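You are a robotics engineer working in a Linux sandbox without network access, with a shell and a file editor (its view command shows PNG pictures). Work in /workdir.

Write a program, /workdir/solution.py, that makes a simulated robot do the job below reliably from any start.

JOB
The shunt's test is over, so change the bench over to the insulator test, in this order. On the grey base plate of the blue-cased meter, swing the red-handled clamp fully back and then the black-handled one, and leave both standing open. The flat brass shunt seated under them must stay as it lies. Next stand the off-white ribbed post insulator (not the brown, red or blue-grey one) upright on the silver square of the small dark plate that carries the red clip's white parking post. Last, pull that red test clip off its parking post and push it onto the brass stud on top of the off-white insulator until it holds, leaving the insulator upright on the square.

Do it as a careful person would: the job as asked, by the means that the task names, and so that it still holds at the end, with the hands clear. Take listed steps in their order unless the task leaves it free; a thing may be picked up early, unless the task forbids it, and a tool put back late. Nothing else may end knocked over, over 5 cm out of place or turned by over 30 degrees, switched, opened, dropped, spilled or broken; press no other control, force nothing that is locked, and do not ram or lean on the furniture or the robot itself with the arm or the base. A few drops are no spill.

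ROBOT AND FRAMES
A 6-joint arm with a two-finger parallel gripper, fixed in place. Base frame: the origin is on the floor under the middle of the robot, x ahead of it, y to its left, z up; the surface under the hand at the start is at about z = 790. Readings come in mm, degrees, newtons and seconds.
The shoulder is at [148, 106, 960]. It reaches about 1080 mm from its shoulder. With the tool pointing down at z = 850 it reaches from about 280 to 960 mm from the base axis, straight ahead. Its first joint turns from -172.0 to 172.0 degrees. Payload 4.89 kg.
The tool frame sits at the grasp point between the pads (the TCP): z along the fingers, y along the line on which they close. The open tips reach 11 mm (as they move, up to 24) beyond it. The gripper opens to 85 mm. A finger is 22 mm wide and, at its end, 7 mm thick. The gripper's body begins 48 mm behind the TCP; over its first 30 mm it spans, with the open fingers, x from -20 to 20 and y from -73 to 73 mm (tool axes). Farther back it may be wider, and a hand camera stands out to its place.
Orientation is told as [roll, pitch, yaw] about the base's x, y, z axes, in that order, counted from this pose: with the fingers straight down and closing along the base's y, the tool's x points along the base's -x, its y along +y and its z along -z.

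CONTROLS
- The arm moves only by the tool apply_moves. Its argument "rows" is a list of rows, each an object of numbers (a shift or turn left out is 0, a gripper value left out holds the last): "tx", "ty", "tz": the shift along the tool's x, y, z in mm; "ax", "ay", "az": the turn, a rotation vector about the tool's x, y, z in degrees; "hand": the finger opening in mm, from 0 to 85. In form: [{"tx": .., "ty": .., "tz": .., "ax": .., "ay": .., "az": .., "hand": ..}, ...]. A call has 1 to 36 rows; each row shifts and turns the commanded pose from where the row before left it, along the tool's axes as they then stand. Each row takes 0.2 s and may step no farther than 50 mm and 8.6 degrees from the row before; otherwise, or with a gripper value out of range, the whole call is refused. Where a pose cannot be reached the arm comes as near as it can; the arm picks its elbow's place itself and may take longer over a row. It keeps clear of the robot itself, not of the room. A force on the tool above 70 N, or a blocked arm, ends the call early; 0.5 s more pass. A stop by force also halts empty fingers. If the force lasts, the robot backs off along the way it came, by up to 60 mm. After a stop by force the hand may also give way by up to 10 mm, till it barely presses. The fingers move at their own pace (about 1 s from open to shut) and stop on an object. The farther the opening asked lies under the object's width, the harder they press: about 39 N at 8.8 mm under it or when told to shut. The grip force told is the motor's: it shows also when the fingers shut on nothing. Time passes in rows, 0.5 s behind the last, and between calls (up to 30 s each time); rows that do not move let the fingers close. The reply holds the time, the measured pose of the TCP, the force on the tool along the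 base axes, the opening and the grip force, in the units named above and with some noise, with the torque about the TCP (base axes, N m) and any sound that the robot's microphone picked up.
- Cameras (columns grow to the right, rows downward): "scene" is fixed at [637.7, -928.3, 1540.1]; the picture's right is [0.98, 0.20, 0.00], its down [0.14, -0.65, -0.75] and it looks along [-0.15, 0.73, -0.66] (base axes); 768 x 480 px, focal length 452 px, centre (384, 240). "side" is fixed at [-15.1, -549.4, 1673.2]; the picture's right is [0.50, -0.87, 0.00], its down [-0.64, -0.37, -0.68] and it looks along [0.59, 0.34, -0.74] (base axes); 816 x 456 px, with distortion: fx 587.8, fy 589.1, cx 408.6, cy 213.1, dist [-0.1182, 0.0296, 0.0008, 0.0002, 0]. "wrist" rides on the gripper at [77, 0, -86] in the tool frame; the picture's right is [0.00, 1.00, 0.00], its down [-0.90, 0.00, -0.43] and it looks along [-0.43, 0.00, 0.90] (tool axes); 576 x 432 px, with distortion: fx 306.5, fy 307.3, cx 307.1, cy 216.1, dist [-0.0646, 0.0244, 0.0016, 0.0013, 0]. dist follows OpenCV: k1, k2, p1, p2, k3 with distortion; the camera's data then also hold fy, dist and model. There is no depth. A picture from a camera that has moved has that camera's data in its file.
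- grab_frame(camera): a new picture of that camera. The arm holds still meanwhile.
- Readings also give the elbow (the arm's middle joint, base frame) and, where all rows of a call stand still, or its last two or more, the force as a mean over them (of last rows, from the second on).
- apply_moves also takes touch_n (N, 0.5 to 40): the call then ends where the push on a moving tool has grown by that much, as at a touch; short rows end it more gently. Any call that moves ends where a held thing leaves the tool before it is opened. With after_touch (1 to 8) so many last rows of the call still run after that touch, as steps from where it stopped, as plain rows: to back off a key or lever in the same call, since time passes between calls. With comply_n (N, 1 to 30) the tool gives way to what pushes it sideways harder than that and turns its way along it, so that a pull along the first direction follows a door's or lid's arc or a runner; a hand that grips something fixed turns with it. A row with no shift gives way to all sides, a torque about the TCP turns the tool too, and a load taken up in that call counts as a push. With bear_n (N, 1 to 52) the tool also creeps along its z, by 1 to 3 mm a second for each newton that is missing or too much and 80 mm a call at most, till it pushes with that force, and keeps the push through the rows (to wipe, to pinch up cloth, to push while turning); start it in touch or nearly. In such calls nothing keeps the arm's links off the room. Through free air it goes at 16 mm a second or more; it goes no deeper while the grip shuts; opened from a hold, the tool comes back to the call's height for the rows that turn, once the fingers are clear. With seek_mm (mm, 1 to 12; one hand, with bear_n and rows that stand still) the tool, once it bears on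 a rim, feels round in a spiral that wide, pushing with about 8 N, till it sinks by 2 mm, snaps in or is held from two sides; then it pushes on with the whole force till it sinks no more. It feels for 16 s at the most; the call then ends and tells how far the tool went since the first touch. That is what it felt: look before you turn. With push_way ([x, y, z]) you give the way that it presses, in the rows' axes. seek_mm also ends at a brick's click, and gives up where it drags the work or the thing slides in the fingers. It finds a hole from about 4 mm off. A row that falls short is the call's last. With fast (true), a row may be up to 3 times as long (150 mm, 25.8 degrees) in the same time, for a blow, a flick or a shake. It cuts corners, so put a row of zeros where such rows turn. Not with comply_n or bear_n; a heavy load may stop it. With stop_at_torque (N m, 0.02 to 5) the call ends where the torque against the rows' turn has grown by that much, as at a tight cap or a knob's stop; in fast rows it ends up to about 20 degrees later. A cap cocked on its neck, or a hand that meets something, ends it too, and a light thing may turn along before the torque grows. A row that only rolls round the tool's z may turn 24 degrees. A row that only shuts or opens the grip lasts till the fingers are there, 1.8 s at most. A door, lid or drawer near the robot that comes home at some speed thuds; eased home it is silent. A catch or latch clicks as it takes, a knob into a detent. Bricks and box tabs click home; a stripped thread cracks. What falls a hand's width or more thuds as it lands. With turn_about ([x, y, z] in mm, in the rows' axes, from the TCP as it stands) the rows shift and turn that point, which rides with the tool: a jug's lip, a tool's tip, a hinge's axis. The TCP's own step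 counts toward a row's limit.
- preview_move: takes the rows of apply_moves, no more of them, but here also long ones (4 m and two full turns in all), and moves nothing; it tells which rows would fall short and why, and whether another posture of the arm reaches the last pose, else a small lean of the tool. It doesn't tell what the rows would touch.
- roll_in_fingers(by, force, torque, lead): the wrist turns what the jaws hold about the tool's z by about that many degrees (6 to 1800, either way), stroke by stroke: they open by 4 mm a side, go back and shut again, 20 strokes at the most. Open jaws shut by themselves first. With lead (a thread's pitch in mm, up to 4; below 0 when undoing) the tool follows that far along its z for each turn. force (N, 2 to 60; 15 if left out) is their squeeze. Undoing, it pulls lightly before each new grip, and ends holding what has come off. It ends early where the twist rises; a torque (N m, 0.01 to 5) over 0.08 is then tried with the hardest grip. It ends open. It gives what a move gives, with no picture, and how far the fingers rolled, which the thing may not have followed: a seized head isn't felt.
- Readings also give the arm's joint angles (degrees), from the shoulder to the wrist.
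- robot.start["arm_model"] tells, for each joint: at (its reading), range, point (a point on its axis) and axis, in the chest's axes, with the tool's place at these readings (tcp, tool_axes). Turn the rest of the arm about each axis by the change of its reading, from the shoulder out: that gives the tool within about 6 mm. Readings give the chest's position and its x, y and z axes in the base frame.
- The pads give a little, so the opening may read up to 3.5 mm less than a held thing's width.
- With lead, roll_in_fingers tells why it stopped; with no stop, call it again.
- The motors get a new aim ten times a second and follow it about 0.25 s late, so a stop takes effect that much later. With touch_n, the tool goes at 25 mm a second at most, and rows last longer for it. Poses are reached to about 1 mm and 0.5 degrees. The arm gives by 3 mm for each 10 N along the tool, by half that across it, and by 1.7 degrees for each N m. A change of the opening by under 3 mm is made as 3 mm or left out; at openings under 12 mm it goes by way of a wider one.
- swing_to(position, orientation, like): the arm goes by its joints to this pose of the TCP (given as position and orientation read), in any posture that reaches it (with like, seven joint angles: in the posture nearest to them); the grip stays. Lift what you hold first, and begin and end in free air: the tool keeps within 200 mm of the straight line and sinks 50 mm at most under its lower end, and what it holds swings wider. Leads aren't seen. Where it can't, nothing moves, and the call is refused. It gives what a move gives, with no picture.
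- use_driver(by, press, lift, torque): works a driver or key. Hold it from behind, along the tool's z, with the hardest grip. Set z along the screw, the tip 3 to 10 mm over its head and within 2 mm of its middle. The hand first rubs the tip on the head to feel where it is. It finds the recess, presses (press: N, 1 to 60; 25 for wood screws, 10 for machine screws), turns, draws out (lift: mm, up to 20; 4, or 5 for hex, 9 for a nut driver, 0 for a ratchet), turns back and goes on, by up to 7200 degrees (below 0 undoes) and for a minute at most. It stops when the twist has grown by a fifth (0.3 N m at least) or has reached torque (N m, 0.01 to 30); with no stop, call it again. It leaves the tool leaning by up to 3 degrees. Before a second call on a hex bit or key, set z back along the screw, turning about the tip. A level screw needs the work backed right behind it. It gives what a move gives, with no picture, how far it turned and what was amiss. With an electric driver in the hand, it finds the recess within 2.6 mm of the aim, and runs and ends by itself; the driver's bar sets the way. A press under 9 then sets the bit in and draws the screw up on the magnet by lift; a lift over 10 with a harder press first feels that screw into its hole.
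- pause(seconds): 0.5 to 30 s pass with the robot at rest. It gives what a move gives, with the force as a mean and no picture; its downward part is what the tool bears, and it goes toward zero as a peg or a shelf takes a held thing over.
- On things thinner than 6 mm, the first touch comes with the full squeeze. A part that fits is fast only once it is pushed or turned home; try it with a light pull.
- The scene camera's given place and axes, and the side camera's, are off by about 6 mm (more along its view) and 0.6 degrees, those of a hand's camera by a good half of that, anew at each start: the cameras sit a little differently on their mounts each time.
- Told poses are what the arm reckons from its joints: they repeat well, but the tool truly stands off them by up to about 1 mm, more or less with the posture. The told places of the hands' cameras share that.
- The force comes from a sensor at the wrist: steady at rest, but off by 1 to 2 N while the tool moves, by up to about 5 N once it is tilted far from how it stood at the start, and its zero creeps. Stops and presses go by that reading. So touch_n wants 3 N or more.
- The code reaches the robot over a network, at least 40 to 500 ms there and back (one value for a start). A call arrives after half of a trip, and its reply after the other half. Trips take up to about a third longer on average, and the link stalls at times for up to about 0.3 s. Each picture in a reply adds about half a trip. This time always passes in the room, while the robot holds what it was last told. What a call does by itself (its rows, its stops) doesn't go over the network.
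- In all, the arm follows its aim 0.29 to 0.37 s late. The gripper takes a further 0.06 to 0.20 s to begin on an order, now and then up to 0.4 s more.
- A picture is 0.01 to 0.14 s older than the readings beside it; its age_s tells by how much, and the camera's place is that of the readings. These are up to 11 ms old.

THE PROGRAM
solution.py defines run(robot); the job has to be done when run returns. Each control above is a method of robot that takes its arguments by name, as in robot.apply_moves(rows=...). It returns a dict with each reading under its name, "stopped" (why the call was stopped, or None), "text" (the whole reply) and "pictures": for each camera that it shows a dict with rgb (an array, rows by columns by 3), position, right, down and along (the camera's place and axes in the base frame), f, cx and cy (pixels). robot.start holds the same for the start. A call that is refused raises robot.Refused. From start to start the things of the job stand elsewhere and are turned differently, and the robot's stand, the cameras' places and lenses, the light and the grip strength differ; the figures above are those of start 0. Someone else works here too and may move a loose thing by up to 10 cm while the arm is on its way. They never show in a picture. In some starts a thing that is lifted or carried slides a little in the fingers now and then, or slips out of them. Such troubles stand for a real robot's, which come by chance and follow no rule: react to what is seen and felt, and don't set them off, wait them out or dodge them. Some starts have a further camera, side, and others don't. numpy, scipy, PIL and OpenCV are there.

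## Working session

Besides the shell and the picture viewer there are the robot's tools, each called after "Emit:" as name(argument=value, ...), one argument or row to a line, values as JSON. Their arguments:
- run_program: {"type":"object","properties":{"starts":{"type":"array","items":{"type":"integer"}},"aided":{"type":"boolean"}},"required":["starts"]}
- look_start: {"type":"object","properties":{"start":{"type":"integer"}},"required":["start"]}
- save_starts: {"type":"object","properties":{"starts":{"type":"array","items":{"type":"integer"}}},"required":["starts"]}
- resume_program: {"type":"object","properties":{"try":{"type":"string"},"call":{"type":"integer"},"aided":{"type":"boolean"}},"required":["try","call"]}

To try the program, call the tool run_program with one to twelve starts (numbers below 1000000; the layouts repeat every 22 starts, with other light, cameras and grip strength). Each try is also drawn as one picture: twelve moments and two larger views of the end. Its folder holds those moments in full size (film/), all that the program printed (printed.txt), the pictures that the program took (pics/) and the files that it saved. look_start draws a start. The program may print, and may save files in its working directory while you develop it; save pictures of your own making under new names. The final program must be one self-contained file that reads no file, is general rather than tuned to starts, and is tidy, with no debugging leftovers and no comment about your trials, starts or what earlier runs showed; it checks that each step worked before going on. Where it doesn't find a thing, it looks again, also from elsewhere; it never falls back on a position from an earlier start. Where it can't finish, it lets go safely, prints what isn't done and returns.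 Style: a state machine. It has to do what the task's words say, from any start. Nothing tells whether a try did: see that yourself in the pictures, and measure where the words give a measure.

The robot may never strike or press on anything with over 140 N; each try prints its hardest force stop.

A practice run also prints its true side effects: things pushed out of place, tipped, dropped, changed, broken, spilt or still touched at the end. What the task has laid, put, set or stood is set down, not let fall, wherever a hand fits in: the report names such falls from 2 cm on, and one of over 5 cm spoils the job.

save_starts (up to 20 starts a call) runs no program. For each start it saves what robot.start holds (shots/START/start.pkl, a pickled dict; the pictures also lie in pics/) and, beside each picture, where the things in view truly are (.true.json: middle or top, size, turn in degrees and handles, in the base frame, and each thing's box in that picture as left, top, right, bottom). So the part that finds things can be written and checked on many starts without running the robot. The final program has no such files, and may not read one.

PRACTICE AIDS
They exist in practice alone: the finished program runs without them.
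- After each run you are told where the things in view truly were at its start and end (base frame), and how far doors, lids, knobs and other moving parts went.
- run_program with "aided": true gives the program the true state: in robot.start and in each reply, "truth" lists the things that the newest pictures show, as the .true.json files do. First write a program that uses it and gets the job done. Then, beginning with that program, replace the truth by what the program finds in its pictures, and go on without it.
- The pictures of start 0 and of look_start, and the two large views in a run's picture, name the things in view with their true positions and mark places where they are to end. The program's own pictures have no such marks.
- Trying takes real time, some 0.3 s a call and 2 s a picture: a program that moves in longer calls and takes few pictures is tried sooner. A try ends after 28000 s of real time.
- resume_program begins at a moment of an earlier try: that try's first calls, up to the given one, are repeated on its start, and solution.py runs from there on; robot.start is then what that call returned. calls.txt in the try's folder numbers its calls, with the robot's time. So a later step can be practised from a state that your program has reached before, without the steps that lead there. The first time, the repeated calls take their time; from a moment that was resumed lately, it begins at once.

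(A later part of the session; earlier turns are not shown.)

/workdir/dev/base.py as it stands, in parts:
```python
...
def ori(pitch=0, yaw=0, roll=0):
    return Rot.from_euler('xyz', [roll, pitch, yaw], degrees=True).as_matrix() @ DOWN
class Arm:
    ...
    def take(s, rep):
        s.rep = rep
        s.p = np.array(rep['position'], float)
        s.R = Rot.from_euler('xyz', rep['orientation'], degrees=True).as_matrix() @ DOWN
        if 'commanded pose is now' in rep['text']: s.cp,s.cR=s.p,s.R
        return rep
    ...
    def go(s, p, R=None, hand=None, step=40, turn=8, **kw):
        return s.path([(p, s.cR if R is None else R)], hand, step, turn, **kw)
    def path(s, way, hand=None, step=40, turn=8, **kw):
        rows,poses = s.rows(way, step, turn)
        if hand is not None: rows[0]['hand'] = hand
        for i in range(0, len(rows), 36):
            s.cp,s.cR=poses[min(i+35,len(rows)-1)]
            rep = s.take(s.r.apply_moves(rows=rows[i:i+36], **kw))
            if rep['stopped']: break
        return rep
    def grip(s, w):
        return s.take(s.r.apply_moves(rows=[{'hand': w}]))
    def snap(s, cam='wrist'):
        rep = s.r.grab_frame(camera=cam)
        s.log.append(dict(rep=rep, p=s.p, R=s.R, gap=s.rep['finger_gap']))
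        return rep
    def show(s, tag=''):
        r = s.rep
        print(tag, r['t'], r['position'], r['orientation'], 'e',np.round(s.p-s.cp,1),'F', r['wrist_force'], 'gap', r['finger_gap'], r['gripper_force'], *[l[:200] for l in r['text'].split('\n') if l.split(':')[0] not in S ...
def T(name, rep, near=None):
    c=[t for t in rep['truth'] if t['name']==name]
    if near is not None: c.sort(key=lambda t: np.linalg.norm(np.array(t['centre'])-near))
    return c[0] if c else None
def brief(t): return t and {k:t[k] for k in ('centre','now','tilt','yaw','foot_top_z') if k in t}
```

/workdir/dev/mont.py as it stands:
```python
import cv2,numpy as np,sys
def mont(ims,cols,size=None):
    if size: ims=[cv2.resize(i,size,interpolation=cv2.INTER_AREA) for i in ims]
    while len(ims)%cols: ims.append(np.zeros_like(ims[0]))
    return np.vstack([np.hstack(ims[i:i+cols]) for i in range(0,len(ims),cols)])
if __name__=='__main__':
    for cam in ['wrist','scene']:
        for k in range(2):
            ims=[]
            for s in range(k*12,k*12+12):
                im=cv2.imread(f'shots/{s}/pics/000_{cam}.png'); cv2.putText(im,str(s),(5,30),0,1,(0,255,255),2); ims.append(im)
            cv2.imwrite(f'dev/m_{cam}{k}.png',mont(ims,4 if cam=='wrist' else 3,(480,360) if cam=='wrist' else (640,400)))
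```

View /workdir/dev/v.png

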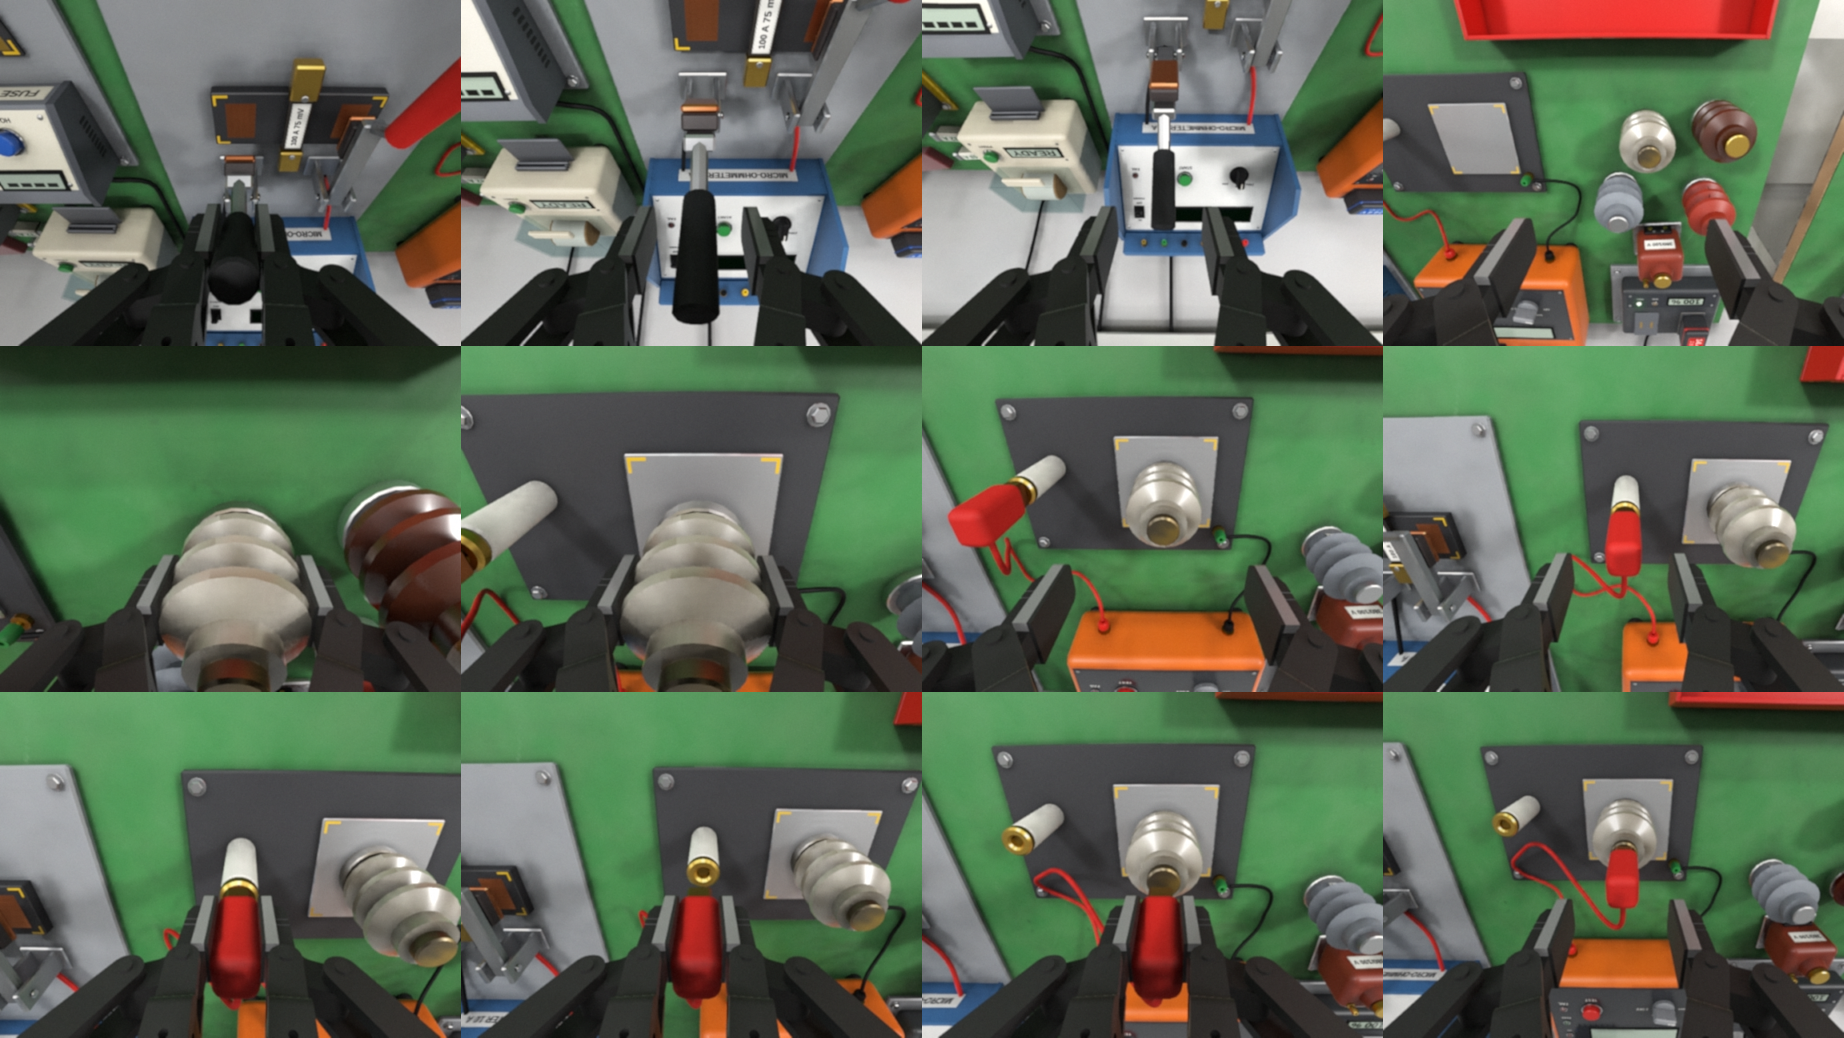

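```bash
cd /workdir; cat > dev/cam.py <<'E'
import numpy as np, cv2
class Cam:
    def __init__(s,pic):
        s.rgb=pic['rgb']; s.c=np.array(pic['position'],float)
        M=np.array([pic['right'],pic['down'],pic['along']],float); u,_,v=np.linalg.svd(M); s.M=u@v
        s.K=np.array([[pic['f'],0,pic['cx']],[0,pic.get('fy',pic['f']),pic['cy']],[0,0,1.]]); s.d=np.array(pic.get('dist',np.zeros(5)),float)
    def proj(s,P):
        P=np.asarray(P,float); q=(P.reshape(-1,3)-s.c)@s.M.T
        return cv2.projectPoints(q,np.zeros(3),np.zeros(3),s.K,s.d)[0].reshape(P.shape[:-1]+(2,))
    def ray(s,uv):
        n=cv2.undistortPoints(np.array(uv,float).reshape(-1,1,2),s.K,s.d).reshape(-1,2)
        return np.c_[n,np.ones(len(n))]@s.M
    def hit(s,uv,z):
        r=s.ray(uv); return s.c+r*((z-s.c[2])/r[:,2])[:,None]
E
cat > dev/z.py <<'E'
import pickle,sys,cv2,numpy as np
sys.path.insert(0,'dev')
from cam import Cam
from mont import mont
ims=[]
for s,P in [(0,(575,-160)),(6,(575,-60)),(8,(675,40)),(3,(575,40))]:
    d=pickle.load(open(f'shots/{s}/start.pkl','rb')); c=Cam(d['pictures']['scene']); im=c.rgb[...,::-1].copy()
    for dx,z,col in [(250,1360,(0,0,255)),(250,1330,(0,255,255)),(220,1360,(255,0,0)),(450,790,(255,0,255))]:
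        pts=np.array([[P[0]+dx,y,z] for y in range(-900,500,20)],float)
        ok=((pts-c.c)@c.M[2])>50
        for u in c.proj(pts[ok]): cv2.circle(im,tuple(int(round(x)) for x in np.clip(u,-1e4,1e4)),1,col,-1)
    ims.append(im)
cv2.imwrite('dev/v.png',mont(ims,2))
E
python3 dev/z.py
```

```text
(no output)
```

View /workdir/dev/v.png

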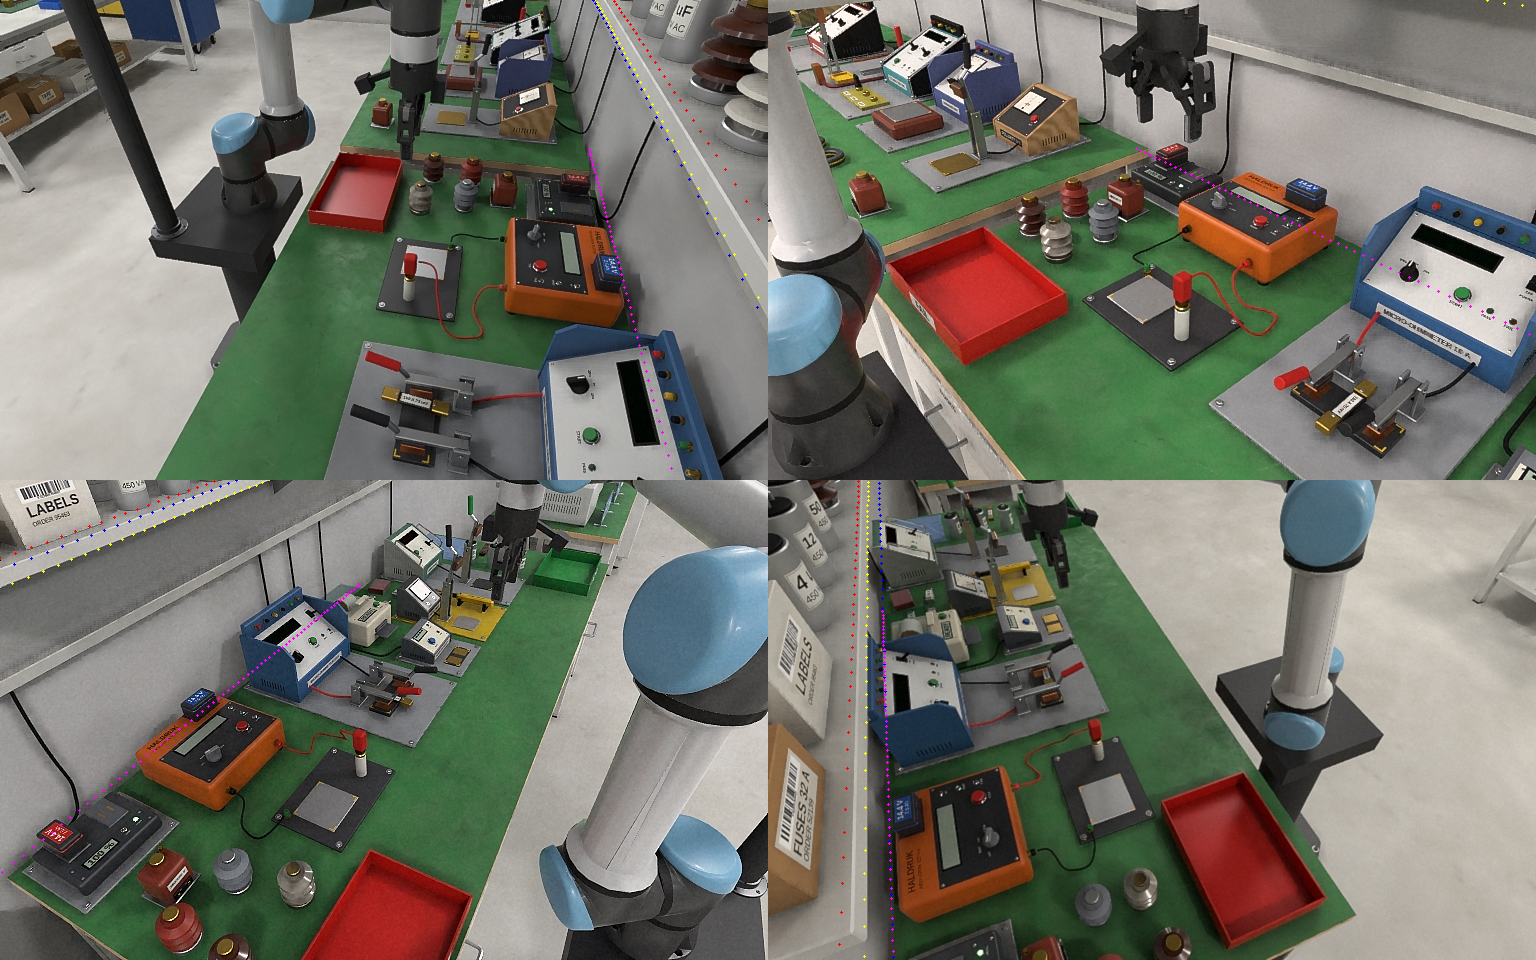

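```bash
cd /workdir; sed -i "s/if 'commanded pose is now' in rep\['text'\]:/if rep['stopped']:/" dev/base.py
python3 - <<'E'
s=open('/workdir/dev/base.py').read()
s=s.replace("def snap(s, cam='wrist'):","def snap(s, tag='', cam='wrist'):").replace("dict(rep=rep, p=s.p","dict(tag=tag, rep=rep, p=s.p")
open('/workdir/dev/base.py','w').write(s)
E
cat dev/base.py > solution.py; cat >> solution.py <<'E'
def run(robot):
    a = Arm(robot)
    try: job(a, robot)
    finally: pickle.dump(a.log, open('log.pkl', 'wb'))
def job(a, robot):
    def view(tag, target, pitch, yaw, dist, up=0.12):
        R = ori(pitch, yaw)
        d = np.array([-0.4314, 0, 0.9022]) + up*np.array([0.9022,0,0.4314]); d/=np.linalg.norm(d)
        p = np.array(target) - R @ d * dist - R @ np.array([77, 0, -86.])
        a.go(p,R)
        if np.abs(a.p-a.cp).max()>1.5 or a.rep['stopped']: a.show(tag)
        return a.snap(tag)
    a.go([480,-60,1130], ori(-5),hand=85); r=a.snap('survey')
    P = np.array(T('earth plate',r)['top'])
    clip0=P+[-20,-115,93]
    pivs=[P+[115,-340,42],P+[115,-440,42]]
    view('cal',P,0,0,370); view('cal',P,-15,75,300); view('cal',P,-25,0,300); view('cal',P,-15,-75,300); view('cal',P,5,0,275)
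    a.go([P[0]-30,P[1]-200,1020],ori())
    mid=P+[-20,-390,79]
    view('clampA',mid,0,0,230); view('clampB',mid,-10,-40,220); view('clampC',mid,-25,20,220)
    for piv,name in list(zip(pivs,('micro-ohmmeter left clamp','micro-ohmmeter right clamp'))):
        def H(deg, r=151.6):
            t=np.radians(14.1+deg); return piv+r*np.array([-np.cos(t),0,np.sin(t)])
        now=0
        for d1,p0,p1 in [(27,-53,-26),(54,-58,-31),(78,-60,-36)]:
            R=ori(p0)
            if now==0: a.path([(H(0)-R[:,2]*80+[0,0,50],R),(H(0)-R[:,2]*60,R)],hand=45)
            a.go(H(now),R,step=15); a.grip(0)
            a.path([(H(now+(d1-now)*u),ori(p0+(p1-p0)*u)) for u in np.linspace(0,1,12)[1:]])
            if a.rep['stopped']: a.show('stroke')
            if d1>70:
                a.path([(H(d1+u),ori(p1+u)) for u in np.linspace(0,6,13)[1:]],touch_n=12)
            a.grip(45); now=d1
        a.go(a.p-a.R[:,2]*80+[-30,0,-30]); print(brief(T(name,a.snap('open')))['now'])
        a.go(a.p+[-60,0,0])
    a.go([P[0]-20,P[1]+170,1040],ori(),hand=85)
    c=np.array(T('post insulator',a.snap('insSurvey'),P)['centre'])
    for k in range(4):
        r=view('ins',c,0,0,220,0.0); t=T('post insulator',r,c); print('ins',c,brief(t)); c=np.array(t['centre'])
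        if t['tilt']>10: return
        others=[np.array(t['centre'])[:2]-c[:2] for t in r['truth'] if t['name'] in('post insulator','surge arrester','voltage transformer') and np.linalg.norm(np.array(t['centre'])-c)>20]
        def clear(y):
            u=ori(0,y)[:2,1]; return min([np.linalg.norm(o-s*u*55) for o in others for s in (1,-1)]+[90])-abs(y)*.05
        yaw=max(range(-90,91,10),key=clear); R=ori(0,yaw)
        a.go([c[0],c[1],915],R); t=T('post insulator',a.snap('insAbove'),c)
        if np.linalg.norm(np.array(t['centre'])-c)>2: print('MOVED',brief(t)); c=np.array(t['centre']); a.go(a.p+[0,0,40]); continue
        a.go([c[0],c[1],c[2]+6],R,step=15); a.grip(0); a.snap('insHeld')
        a.go([c[0],c[1],880],step=6)
        if not a.rep['stopped']: a.go([P[0],P[1],880],step=12)
        a.show('carry'); print(brief(T('post insulator',a.snap('insCarried'),a.p)))
        if a.rep['stopped'] or a.rep['finger_gap']<55:
            a.grip(85); a.go([a.p[0],a.p[1],960]); t=T('post insulator',a.snap('insLost'),a.p); print('LOST',brief(t)); c=np.array(t['centre']); continue
        a.go([P[0],P[1],845],step=3,touch_n=6); a.show('down')
        a.grip(85); a.go([P[0],P[1],960]); break
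    t=T('post insulator',view('stud',P+[0,0,90],0,0,170,0),P); print(brief(t)); c=np.array(t['centre'])
    view('clipA',clip0,-20,-30,190,0)
    a.go([clip0[0],clip0[1],965],ori(),hand=50); a.snap('clipB')
    a.go([clip0[0],clip0[1],908],step=15); a.grip(0); a.snap('clipGrip')
    a.go([clip0[0],clip0[1],955],step=4); a.show('pull')
    if not a.rep['stopped']: a.go([c[0],c[1],955],step=12)
    a.show('carry'); print(brief(T('test clip',a.snap('clipCarried'))))
    if a.rep['stopped'] or a.rep['finger_gap']<15:
        a.grip(85); a.go([a.p[0],a.p[1],1000]); t=T('test clip',a.snap('clipLost')); print('LOST',brief(t))
        view('clipLost',t['centre'],0,0,290);view('clipLost',t['centre'],-15,50,290); return
    a.go([c[0],c[1],925],step=2,touch_n=4); a.show('touch'); z=a.p[2]
    for dz in range(3,33,3):
        a.go([c[0],c[1],z-dz])
        if a.rep['wrist_force'][2]>48 or 'heard' in a.rep['text']: break
    a.show('push')
    a.go([c[0],c[1],a.p[2]])
    a.grip(50); a.go([c[0],c[1],1000]); print(brief(T('test clip',a.snap('end'))))
E
cat > dev/sum.sh <<'E'
for d in "$@"; do echo "== $d"; cut -c1-230 $d/printed.txt; done
E
```

```text
(no output)
```

Emit:
run_program(
  starts=[0,4,13],
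  aided=true,
)

```text
start 0: the program ran to its end; ended at 134 s after 89 calls; force stops 0; side effects: none; picture: runs/006_start0/film.png
truly, at the start (base frame, mm): micro-ohmmeter left clamp middle [604.0, -500.0, 852.0], turned to -0.0 degrees (shut 0.0, open 80.0); micro-ohmmeter right clamp middle [604.0, -600.0, 852.0], turned to -0.0 degrees (shut 0.0, open 80.0); current shunt middle [607.0, -526.0, 816.0], turned -7.0 degrees; post insulator middle [533.0, 51.0, 835.0], turned 112.0 degrees; earth plate top [575.0, -160.0, 802.0], turned -90.0 degrees; test clip middle [555.0, -275.0, 895.0], turned -90.0 degrees; red test lead middle [663.0, -305.0, 829.0]; insulation tester test button middle [820.0, -210.0, 887.0], slid to -0.0 (shut 0.0, open 3.0); insulation tester range dial middle [812.0, -110.0, 891.0], turned to 0.0 degrees (shut 0.0, open 150.0); black earth lead middle [679.0, -56.0, 808.0]; capacitor middle [869.0, -247.0, 1409.0], turned -91.0 degrees; capacitor middle [869.0, -160.0, 1409.0], turned -91.0 degrees; capacitor middle [868.0, -333.0, 1409.0], turned -89.0 degrees
truly, at the end (base frame, mm): micro-ohmmeter left clamp middle [683.0, -500.0, 930.0], turned to 80.0 degrees (shut 0.0, open 80.0); micro-ohmmeter right clamp middle [683.0, -600.0, 930.0], turned to 80.0 degrees (shut 0.0, open 80.0); current shunt middle [607.0, -526.0, 816.0], turned -7.0 degrees; post insulator middle [572.0, -159.0, 847.0], turned 110.0 degrees; earth plate top [575.0, -160.0, 802.0], turned -90.0 degrees; test clip middle [572.0, -159.0, 921.0], turned -90.0 degrees; red test lead middle [636.0, -239.0, 847.0]; black earth lead middle [679.0, -56.0, 808.0]; insulation tester range dial middle [812.0, -110.0, 891.0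], turned to 0.0 degrees (shut 0.0, open 150.0); insulation tester test button middle [820.0, -210.0, 887.0], slid to -0.0 (shut 0.0, open 3.0); surge arrester middle [650.0, 83.0, 835.0], turned -94.0 degrees; insulation tester middle [862.0, -160.0, 835.0], turned -90.0 degrees; parts tray middle [355.0, 83.0, 812.0], turned -90.0 degrees; battery pack middle [948.0, -215.0, 898.0], turned -90.0 degrees; voltage transformer middle [755.0, 143.0, 835.0], turned -87.0 degrees; post insulator middle [550.0, 203.0, 835.0], turned -95.0 degrees
truly, parts that move: micro-ohmmeter left clamp turns from 0 (shut) to 80 (open) degrees: -0 at the start, -0 to 80 on the way, 80 at the end; micro-ohmmeter right clamp turns from 0 (shut) to 80 (open) degrees: -0 at the start, -0 to 80 on the way, 80 at the end; insulation tester test button slides from 0 (shut) to 3 (open) mm: -0 at the start, -0 to -0 on the way, -0 at the end; insulation tester range dial turns from 0 (shut) to 150 (open) degrees: 0 at the start, 0 to 0 on the way, 0 at the end; micro-ohmmeter range dial turns from 0 (shut) to 100 (open) degrees: 50 at the start, 50 to 50 on the way, 50 at the end; fuse drawer slides from 0 (shut) to 328 (open) mm: 0 at the start, 0 to 0 on the way, 0 at the end; micro-ohmmeter start button slides from 0 (shut) to 3 (open) mm: -0 at the start, -0 to -0 on the way, -0 at the end; fuse checker test button slides from 0 (shut) to 3 (open) mm: -0 at the start, -0 to -0 on the way, -0 at the end
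clampC 23.5 [510.3, -565.6, 994.9] [-0.3, -25.1, 20.0] e [-1.6  0.1  0.3] F [0.9, -0.2, -1.5] gap 85.0 0.0
80.0
80.0
ins 93.1 [517.1, 52.2, 947.8] [0.0, -0.3, 0.0] e [2.  1.2 0.3] F [0.4, -0.7, 0.2] gap 84.7 0.1
ins [533.  51. 835.] {'centre': [533.0, 51.0, 835.0], 'tilt': 0, 'yaw': 112.0, 'foot_top_z': [790.0, 880.0]}
carry 105.0 [576.0, -158.9, 881.1] [0.0, -0.3, 0.0] e [1.  1.1 1.1] F [0.9, 0.3, -3.3] gap 59.1 37.0
{'centre': [574.0, -159.0, 850.0], 'tilt': 0, 'yaw': 110.0, 'foot_top_z': [805.0, 895.0]}
down 106.4 [576.3, -158.7, 877.6] [0.0, -0.3, 0.0] e [0. 0. 0.] F [0.6, -0.2, -2.3] gap 59.1 36.6 stopped in row 3: the force on the tool changed by as much as was asked; the commanded pose now lies on the row's line, as far along as the tool got
{'centre': [574.0, -159.0, 847.0], 'tilt': 0, 'yaw': 110.0, 'foot_top_z': [802.0, 892.0]}
pull 120.5 [555.3, -275.2, 954.9] [0.1, 0.0, 0.0] e [ 0.3 -0.2 -0.1] F [0.3, 0.0, -0.4] gap 22.0 38.8 heard: pop
carry 123.3 [573.8, -158.9, 955.3] [0.1, 0.0, 0.0] e [-0.2  0.1  0.3] F [0.0, -0.6, -0.2] gap 22.0 39.2
{'centre': [574.0, -159.0, 942.0], 'tilt': 3, 'yaw': -90.0, 'foot_top_z': [912.0, 971.0]}
touch 126.3 [574.2, -158.9, 936.6] [0.1, 0.0, 0.0] e [0. 0. 0.] F [0.1, -0.4, 0.9] gap 22.0 38.8 stopped in row 12: the force on the tool changed by as much as was asked; the commanded pose now lies on the row's line, as far along as the tool got
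push 130.2 [574.2, -158.9, 934.9] [0.1, -0.2, 0.0] e [ 0.2  0.1 10.3] F [-4.7, 3.8, 24.9] gap 22.0 38.4 heard: snap
{'centre': [572.0, -159.0, 921.0], 'tilt': 0, 'yaw': -90.0, 'foot_top_z': [892.0, 951.0]}

start 4: the program ran to its end; ended at 137 s after 89 calls; force stops 0; side effects: none; picture: runs/006_start4/film.png
truly, at the start (base frame, mm): micro-ohmmeter left clamp middle [604.0, -400.0, 852.0], turned to 0.3 degrees (shut 0.0, open 80.0); micro-ohmmeter right clamp middle [604.0, -500.0, 852.0], turned to -0.0 degrees (shut 0.0, open 80.0); current shunt middle [607.0, -426.0, 817.0], turned -67.0 degrees; post insulator middle [717.0, 120.0, 835.0], turned 94.0 degrees; earth plate top [575.0, -60.0, 802.0], turned -90.0 degrees; test clip middle [555.0, -175.0, 895.0], turned -90.0 degrees
truly, at the end (base frame, mm): micro-ohmmeter left clamp middle [683.0, -400.0, 930.0], turned to 80.0 degrees (shut 0.0, open 80.0); micro-ohmmeter right clamp middle [683.0, -500.0, 930.0], turned to 80.0 degrees (shut 0.0, open 80.0); current shunt middle [607.0, -426.0, 817.0], turned -67.0 degrees; post insulator middle [577.0, -58.0, 847.0], turned 94.0 degrees; earth plate top [575.0, -60.0, 802.0], turned -90.0 degrees; test clip middle [577.0, -58.0, 921.0], turned -90.0 degrees; red test lead middle [637.0, -137.0, 848.0]; black earth lead middle [679.0, 45.0, 808.0]; insulation tester range dial middle [812.0, -10.0, 891.0], turned to 0.0 degrees (shut 0.0, open 150.0); insulation tester test button middle [820.0, -110.0, 887.0], slid to -0.0 (shut 0.0, open 3.0); surge arrester middle [650.0, 198.0, 835.0], turned -94.0 degrees; insulation tester middle [862.0, -60.0, 835.0], turned -90.0 degrees; parts tray middle [355.0, 198.0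, 812.0], turned -90.0 degrees; voltage transformer middle [755.0, 258.0, 835.0], turned -87.0 degrees; post insulator middle [550.0, 318.0, 835.0], turned -95.0 degrees; post insulator middle [660.0, 318.0, 835.0], turned -90.0 degrees
truly, parts that move: micro-ohmmeter left clamp turns from 0 (shut) to 80 (open) degrees: 0.3 at the start, 0.3 to 80 on the way, 80 at the end; micro-ohmmeter right clamp turns from 0 (shut) to 80 (open) degrees: -0 at the start, -0 to 80 on the way, 80 at the end; insulation tester range dial turns from 0 (shut) to 150 (open) degrees: 0 at the start, 0 to 0 on the way, 0 at the end; insulation tester test button slides from 0 (shut) to 3 (open) mm: -0 at the start, -0 to -0 on the way, -0 at the end; fuse checker test button slides from 0 (shut) to 3 (open) mm: -0 at the start, -0 to -0 on the way, -0 at the end; micro-ohmmeter range dial turns from 0 (shut) to 100 (open) degrees: 50 at the start, 50 to 50 on the way, 50 at the end; micro-ohmmeter power switch turns from 0 (shut) to 50 (open) degrees: -0 at the start, -0 to -0 on the way, -0 at the end; label printer print key slides from 0 (shut) to 3 (open) mm: -0 at the start, -0 to -0 on the way, -0 at the end
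clampA 19.5 [556.5, -449.7, 1013.0] [0.2, 0.1, -0.2] e [-1.7  0.3  0.2] F [1.3, 0.1, 0.1] gap 85.3 0.0
clampC 24.1 [510.0, -465.5, 995.2] [0.0, -25.1, 19.8] e [-1.9  0.2  0.6] F [0.7, 1.6, -1.4] gap 85.3 0.1
80.0
80.0
ins 92.8 [695.8, 122.2, 947.4] [-0.2, 0.3, 0.6] e [-3.3  2.2 -0.1] F [0.5, -0.5, 0.2] gap 84.8 0.0
ins [717. 120. 835.] {'centre': [717.0, 120.0, 835.0], 'tilt': 0, 'yaw': 94.0, 'foot_top_z': [790.0, 880.0]}
carry 105.5 [574.2, -58.2, 880.9] [-0.3, 0.2, -29.5] e [-0.8  1.8  0.9] F [0.6, 0.6, -3.9] gap 59.9 30.4
{'centre': [578.0, -59.0, 874.0], 'tilt': 0, 'yaw': 94.0, 'foot_top_z': [829.0, 919.0]}
down 108.7 [573.9, -57.9, 853.8] [-0.3, 0.1, -29.5] e [0. 0. 0.] F [0.8, -0.3, -2.6] gap 59.9 30.8 stopped in row 12: the force on the tool changed by as much as was asked; the commanded pose now lies on the row's line, as far along as the tool got
{'centre': [578.0, -59.0, 847.0], 'tilt': 0, 'yaw': 94.0, 'foot_top_z': [802.0, 892.0]}
pull 123.3 [554.6, -175.4, 953.9] [0.3, -0.3, 0.0] e [-0.4 -0.4 -1.1] F [0.1, -0.2, -0.9] gap 21.9 29.9 heard: pop
carry 126.1 [577.3, -59.4, 954.4] [0.3, -0.3, 0.0] e [-0.7 -0.4 -0.6] F [0.7, -0.7, -0.5] gap 21.9 30.2
{'centre': [577.0, -59.0, 943.0], 'tilt': 0, 'yaw': -90.0, 'foot_top_z': [914.0, 972.0]}
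touch 129.2 [577.9, -60.0, 934.6] [0.3, -0.3, 0.0] e [0. 0. 0.] F [0.5, -0.1, 0.6] gap 21.9 30.7 stopped in row 12: the force on the tool changed by as much as was asked; the commanded pose now lies on the row's line, as far along as the tool got
push 133.0 [577.4, -59.8, 933.1] [0.1, -0.3, -0.1] e [-0.6 -0.8 10.5] F [-6.9, -1.1, 25.5] gap 21.9 31.0 heard: snap
{'centre': [577.0, -58.0, 921.0], 'tilt': 0, 'yaw': -90.0, 'foot_top_z': [892.0, 951.0]}

start 13: the program ran to its end; ended at 136 s after 88 calls; force stops 0; side effects: none; picture: runs/006_start13/film.png
truly, at the start (base frame, mm): micro-ohmmeter left clamp middle [754.0, -400.0, 852.0], turned to -0.0 degrees (shut 0.0, open 80.0); micro-ohmmeter right clamp middle [754.0, -500.0, 852.0], turned to -0.0 degrees (shut 0.0, open 80.0); current shunt middle [764.0, -477.0, 817.0], turned 157.0 degrees; post insulator middle [722.0, 90.0, 835.0], turned -84.0 degrees; earth plate top [725.0, -60.0, 802.0], turned -90.0 degrees; test clip middle [705.0, -175.0, 895.0], turned -90.0 degrees; red test lead middle [814.0, -205.0, 829.0]
truly, at the end (base frame, mm): micro-ohmmeter left clamp middle [833.0, -400.0, 930.0], turned to 79.9 degrees (shut 0.0, open 80.0); micro-ohmmeter right clamp middle [833.0, -500.0, 930.0], turned to 80.0 degrees (shut 0.0, open 80.0); current shunt middle [764.0, -477.0, 817.0], turned 157.0 degrees; post insulator middle [724.0, -58.0, 847.0], turned -84.0 degrees; earth plate top [725.0, -60.0, 802.0], turned -90.0 degrees; test clip middle [724.0, -58.0, 921.0], turned -90.0 degrees; red test lead middle [785.0, -137.0, 847.0]; black earth lead middle [829.0, 45.0, 808.0]; insulation tester range dial middle [962.0, -10.0, 891.0], turned to 0.0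 degrees (shut 0.0, open 150.0); insulation tester test button middle [970.0, -110.0, 887.0], slid to -0.0 (shut 0.0, open 3.0); surge arrester middle [800.0, 191.0, 835.0], turned -94.0 degrees; insulation tester middle [1012.0, -60.0, 835.0], turned -90.0 degrees; parts tray middle [505.0, 191.0, 812.0], turned -90.0 degrees; battery pack middle [1098.0, -115.0, 898.0], turned -90.0 degrees; voltage transformer middle [905.0, 251.0, 835.0], turned -87.0 degrees; post insulator middle [700.0, 311.0, 835.0], turned -95.0 degrees
truly, parts that move: micro-ohmmeter left clamp turns from 0 (shut) to 80 (open) degrees: -0 at the start, -0 to 80 on the way, 79.9 at the end; micro-ohmmeter right clamp turns from 0 (shut) to 80 (open) degrees: -0 at the start, -0 to 80 on the way, 80 at the end; insulation tester range dial turns from 0 (shut) to 150 (open) degrees: 0 at the start, 0 to 0 on the way, 0 at the end; insulation tester test button slides from 0 (shut) to 3 (open) mm: -0 at the start, -0 to -0 on the way, -0 at the end; micro-ohmmeter range dial turns from 0 (shut) to 100 (open) degrees: 50 at the start, 50 to 50 on the way, 50 at the end; fuse drawer slides from 0 (shut) to 328 (open) mm: 0 at the start, 0 to 0 on the way, 0 at the end; micro-ohmmeter start button slides from 0 (shut) to 3 (open) mm: -0 at the start, -0 to -0 on the way, -0 at the end; fuse checker test button slides from 0 (shut) to 3 (open) mm: -0 at the start, -0 to -0 on the way, -0 at the end
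clampA 19.2 [706.6, -449.9, 1013.6] [-0.2, -0.1, 0.0] e [-1.6  0.1  0.8] F [0.0, -0.1, 0.1] gap 85.2 0.0
clampB 21.4 [691.9, -439.6, 1002.8] [-0.1, -9.9, -40.3] e [-1.7  0.8  0.2] F [0.4, -0.7, -0.6] gap 85.2 0.1
79.9
80.0
ins 94.7 [706.3, 91.7, 947.1] [-0.2, -0.3, -0.1] e [ 2.2  1.7 -0.4] F [0.2, -0.8, -0.2] gap 84.8 0.0
ins [722.  90. 835.] {'centre': [722.0, 90.0, 835.0], 'tilt': 0, 'yaw': -84.0, 'foot_top_z': [790.0, 880.0]}
carry 105.7 [727.1, -58.4, 880.0] [-0.2, -0.4, -0.1] e [ 2.1  1.6 -0. ] F [-0.1, -0.1, -3.9] gap 59.6 33.5
{'centre': [724.0, -58.0, 874.0], 'tilt': 0, 'yaw': -84.0, 'foot_top_z': [829.0, 919.0]}
down 108.9 [727.7, -58.4, 852.6] [-0.3, -0.4, -0.1] e [0. 0. 0.] F [0.6, 0.2, -2.4] gap 59.6 33.4 stopped in row 12: the force on the tool changed by as much as was asked; the commanded pose now lies on the row's line, as far along as the tool got
{'centre': [724.0, -58.0, 847.0], 'tilt': 0, 'yaw': -84.0, 'foot_top_z': [802.0, 892.0]}
pull 123.2 [704.9, -175.0, 955.2] [0.1, 0.0, 0.0] e [-0.1  0.   0.2] F [0.2, -0.4, -0.7] gap 22.0 33.5 heard: pop
carry 126.0 [724.0, -57.8, 955.1] [0.1, 0.1, 0.0] e [0.  0.2 0.1] F [0.3, 0.4, -0.3] gap 22.0 33.8
{'centre': [724.0, -57.0, 943.0], 'tilt': 0, 'yaw': -90.0, 'foot_top_z': [914.0, 972.0]}
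touch 129.2 [724.2, -57.8, 935.2] [0.1, 0.1, 0.0] e [0. 0. 0.] F [0.6, -0.5, 0.4] gap 22.0 33.9 stopped in row 12: the force on the tool changed by as much as was asked; the commanded pose now lies on the row's line, as far along as the tool got
push 132.2 [724.4, -58.3, 933.9] [0.1, -0.1, 0.0] e [ 0.4 -0.3  7.7] F [-0.8, 0.5, 16.0] gap 22.0 33.5 heard: snap
{'centre': [724.0, -58.0, 921.0], 'tilt': 0, 'yaw': -90.0, 'foot_top_z': [892.0, 951.0]}
```

```bash
cd /workdir; cat > dev/z.py <<'E'
import pickle,sys,cv2,numpy as np
sys.path.insert(0,'dev')
from cam import Cam
from mont import mont
ims=[]
for s,P in [(0,(575,-160)),(4,(575,-60)),(13,(725,-60))]:
    L=pickle.load(open(f'runs/006_start{s}/log.pkl','rb'))
    for l in L[:6]:
        c=Cam(l['rep']['pictures']['wrist'])
        g=np.arange(-75,75,0.5); X,Y=np.meshgrid(g,g,indexing='ij')
        uv=c.proj(np.dstack([X+P[0],Y+P[1],X*0+802])).astype(np.float32)
        ims.append(cv2.remap(c.rgb,uv[...,0],uv[...,1],cv2.INTER_CUBIC)[...,::-1])
cv2.imwrite('dev/v.png',mont(ims,6))
print([l['tag'] for l in L])
import json
for s in range(0,40,2):
    d=pickle.load(open(f'shots/{s}/start.pkl','rb')); c=Cam(d['pictures']['wrist'])
    T={t['name']:t for t in json.load(open(f'shots/{s}/pics/000_wrist.true.json'))['things']}
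    if 'earth plate' not in T: continue
    P=np.array(T['earth plate']['top'])
    o=[]
    for off in [(-15,0,0),(-68,-30,-4),(-130,-60,-12),(-100,-390,-6)]:
        u=c.proj(P+off).round().astype(int)
        o.append(np.median(c.rgb[max(0,u[1]-3):u[1]+4,max(u[0]-3,0):u[0]+4].reshape(-1,3),0) if 3<u[0]<570 and u[1]<425 else None)
    print(s,*o)
E
python3 dev/z.py
```

```text
['survey', 'cal', 'cal', 'cal', 'cal', 'cal', 'clampA', 'clampB', 'clampC', 'open', 'open', 'insSurvey', 'ins', 'insAbove', 'insHeld', 'insCarried', 'stud', 'clipA', 'clipB', 'clipGrip', 'clipCarried', 'end']
0 [182. 185. 188.] [81. 84. 88.] [ 99. 169. 108.] [ 96. 153. 100.]
2 [185. 183. 187.] [82. 82. 86.] [ 87. 140.  92.] [ 95. 149.  98.]
4 [143. 139. 137.] [64. 63. 65.] [ 76. 131.  78.] [ 77. 122.  77.]
6 [180. 181. 179.] [79. 79. 81.] [ 98. 162. 102.] [101. 161. 104.]
8 [157. 153. 153.] [71. 70. 73.] [ 86. 144.  89.] [ 80. 124.  81.]
10 [178. 181. 181.] [75. 77. 79.] [ 86. 146.  92.] [ 89. 144.  93.]
12 None None [ 70. 129.  83.] [ 80. 136.  92.]
14 [131. 130. 129.] [58. 58. 60.] [ 68. 116.  71.] [ 68. 108.  71.]
16 [176. 173. 172.] [79. 76. 78.] [ 98. 156.  99.] None
18 [159. 159. 157.] [75. 75. 76.] [ 88. 153.  92.] None
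20 [41. 40. 39.] [44. 43. 42.] [45. 65. 45.] [57. 94. 58.]
22 [168. 168. 171.] [77. 78. 82.] [ 96. 164. 104.] [ 86. 141.  91.]
24 [162. 170. 175.] [71. 76. 81.] [ 80. 144.  92.] [ 89. 151.  99.]
26 [100. 102. 102.] [49. 51. 53.] [ 56. 106.  63.] [55. 97. 60.]
28 [141. 139. 141.] [63. 63. 66.] [ 75. 128.  80.] [ 68. 110.  72.]
30 [ 99. 104. 108.] [44. 47. 51.] [ 55. 102.  63.] [54. 96. 61.]
32 [81. 81. 79.] [94. 93. 93.] [ 56. 102.  61.] [54. 93. 56.]
34 [156. 153. 151.] [72. 70. 73.] [ 87. 144.  90.] [ 94. 149.  96.]
36 [167. 167. 169.] [80. 80. 83.] [ 94. 161.  99.] None
38 [211. 208. 207.] [95. 94. 98.] [116. 188. 119.] [118. 186. 121.]
```

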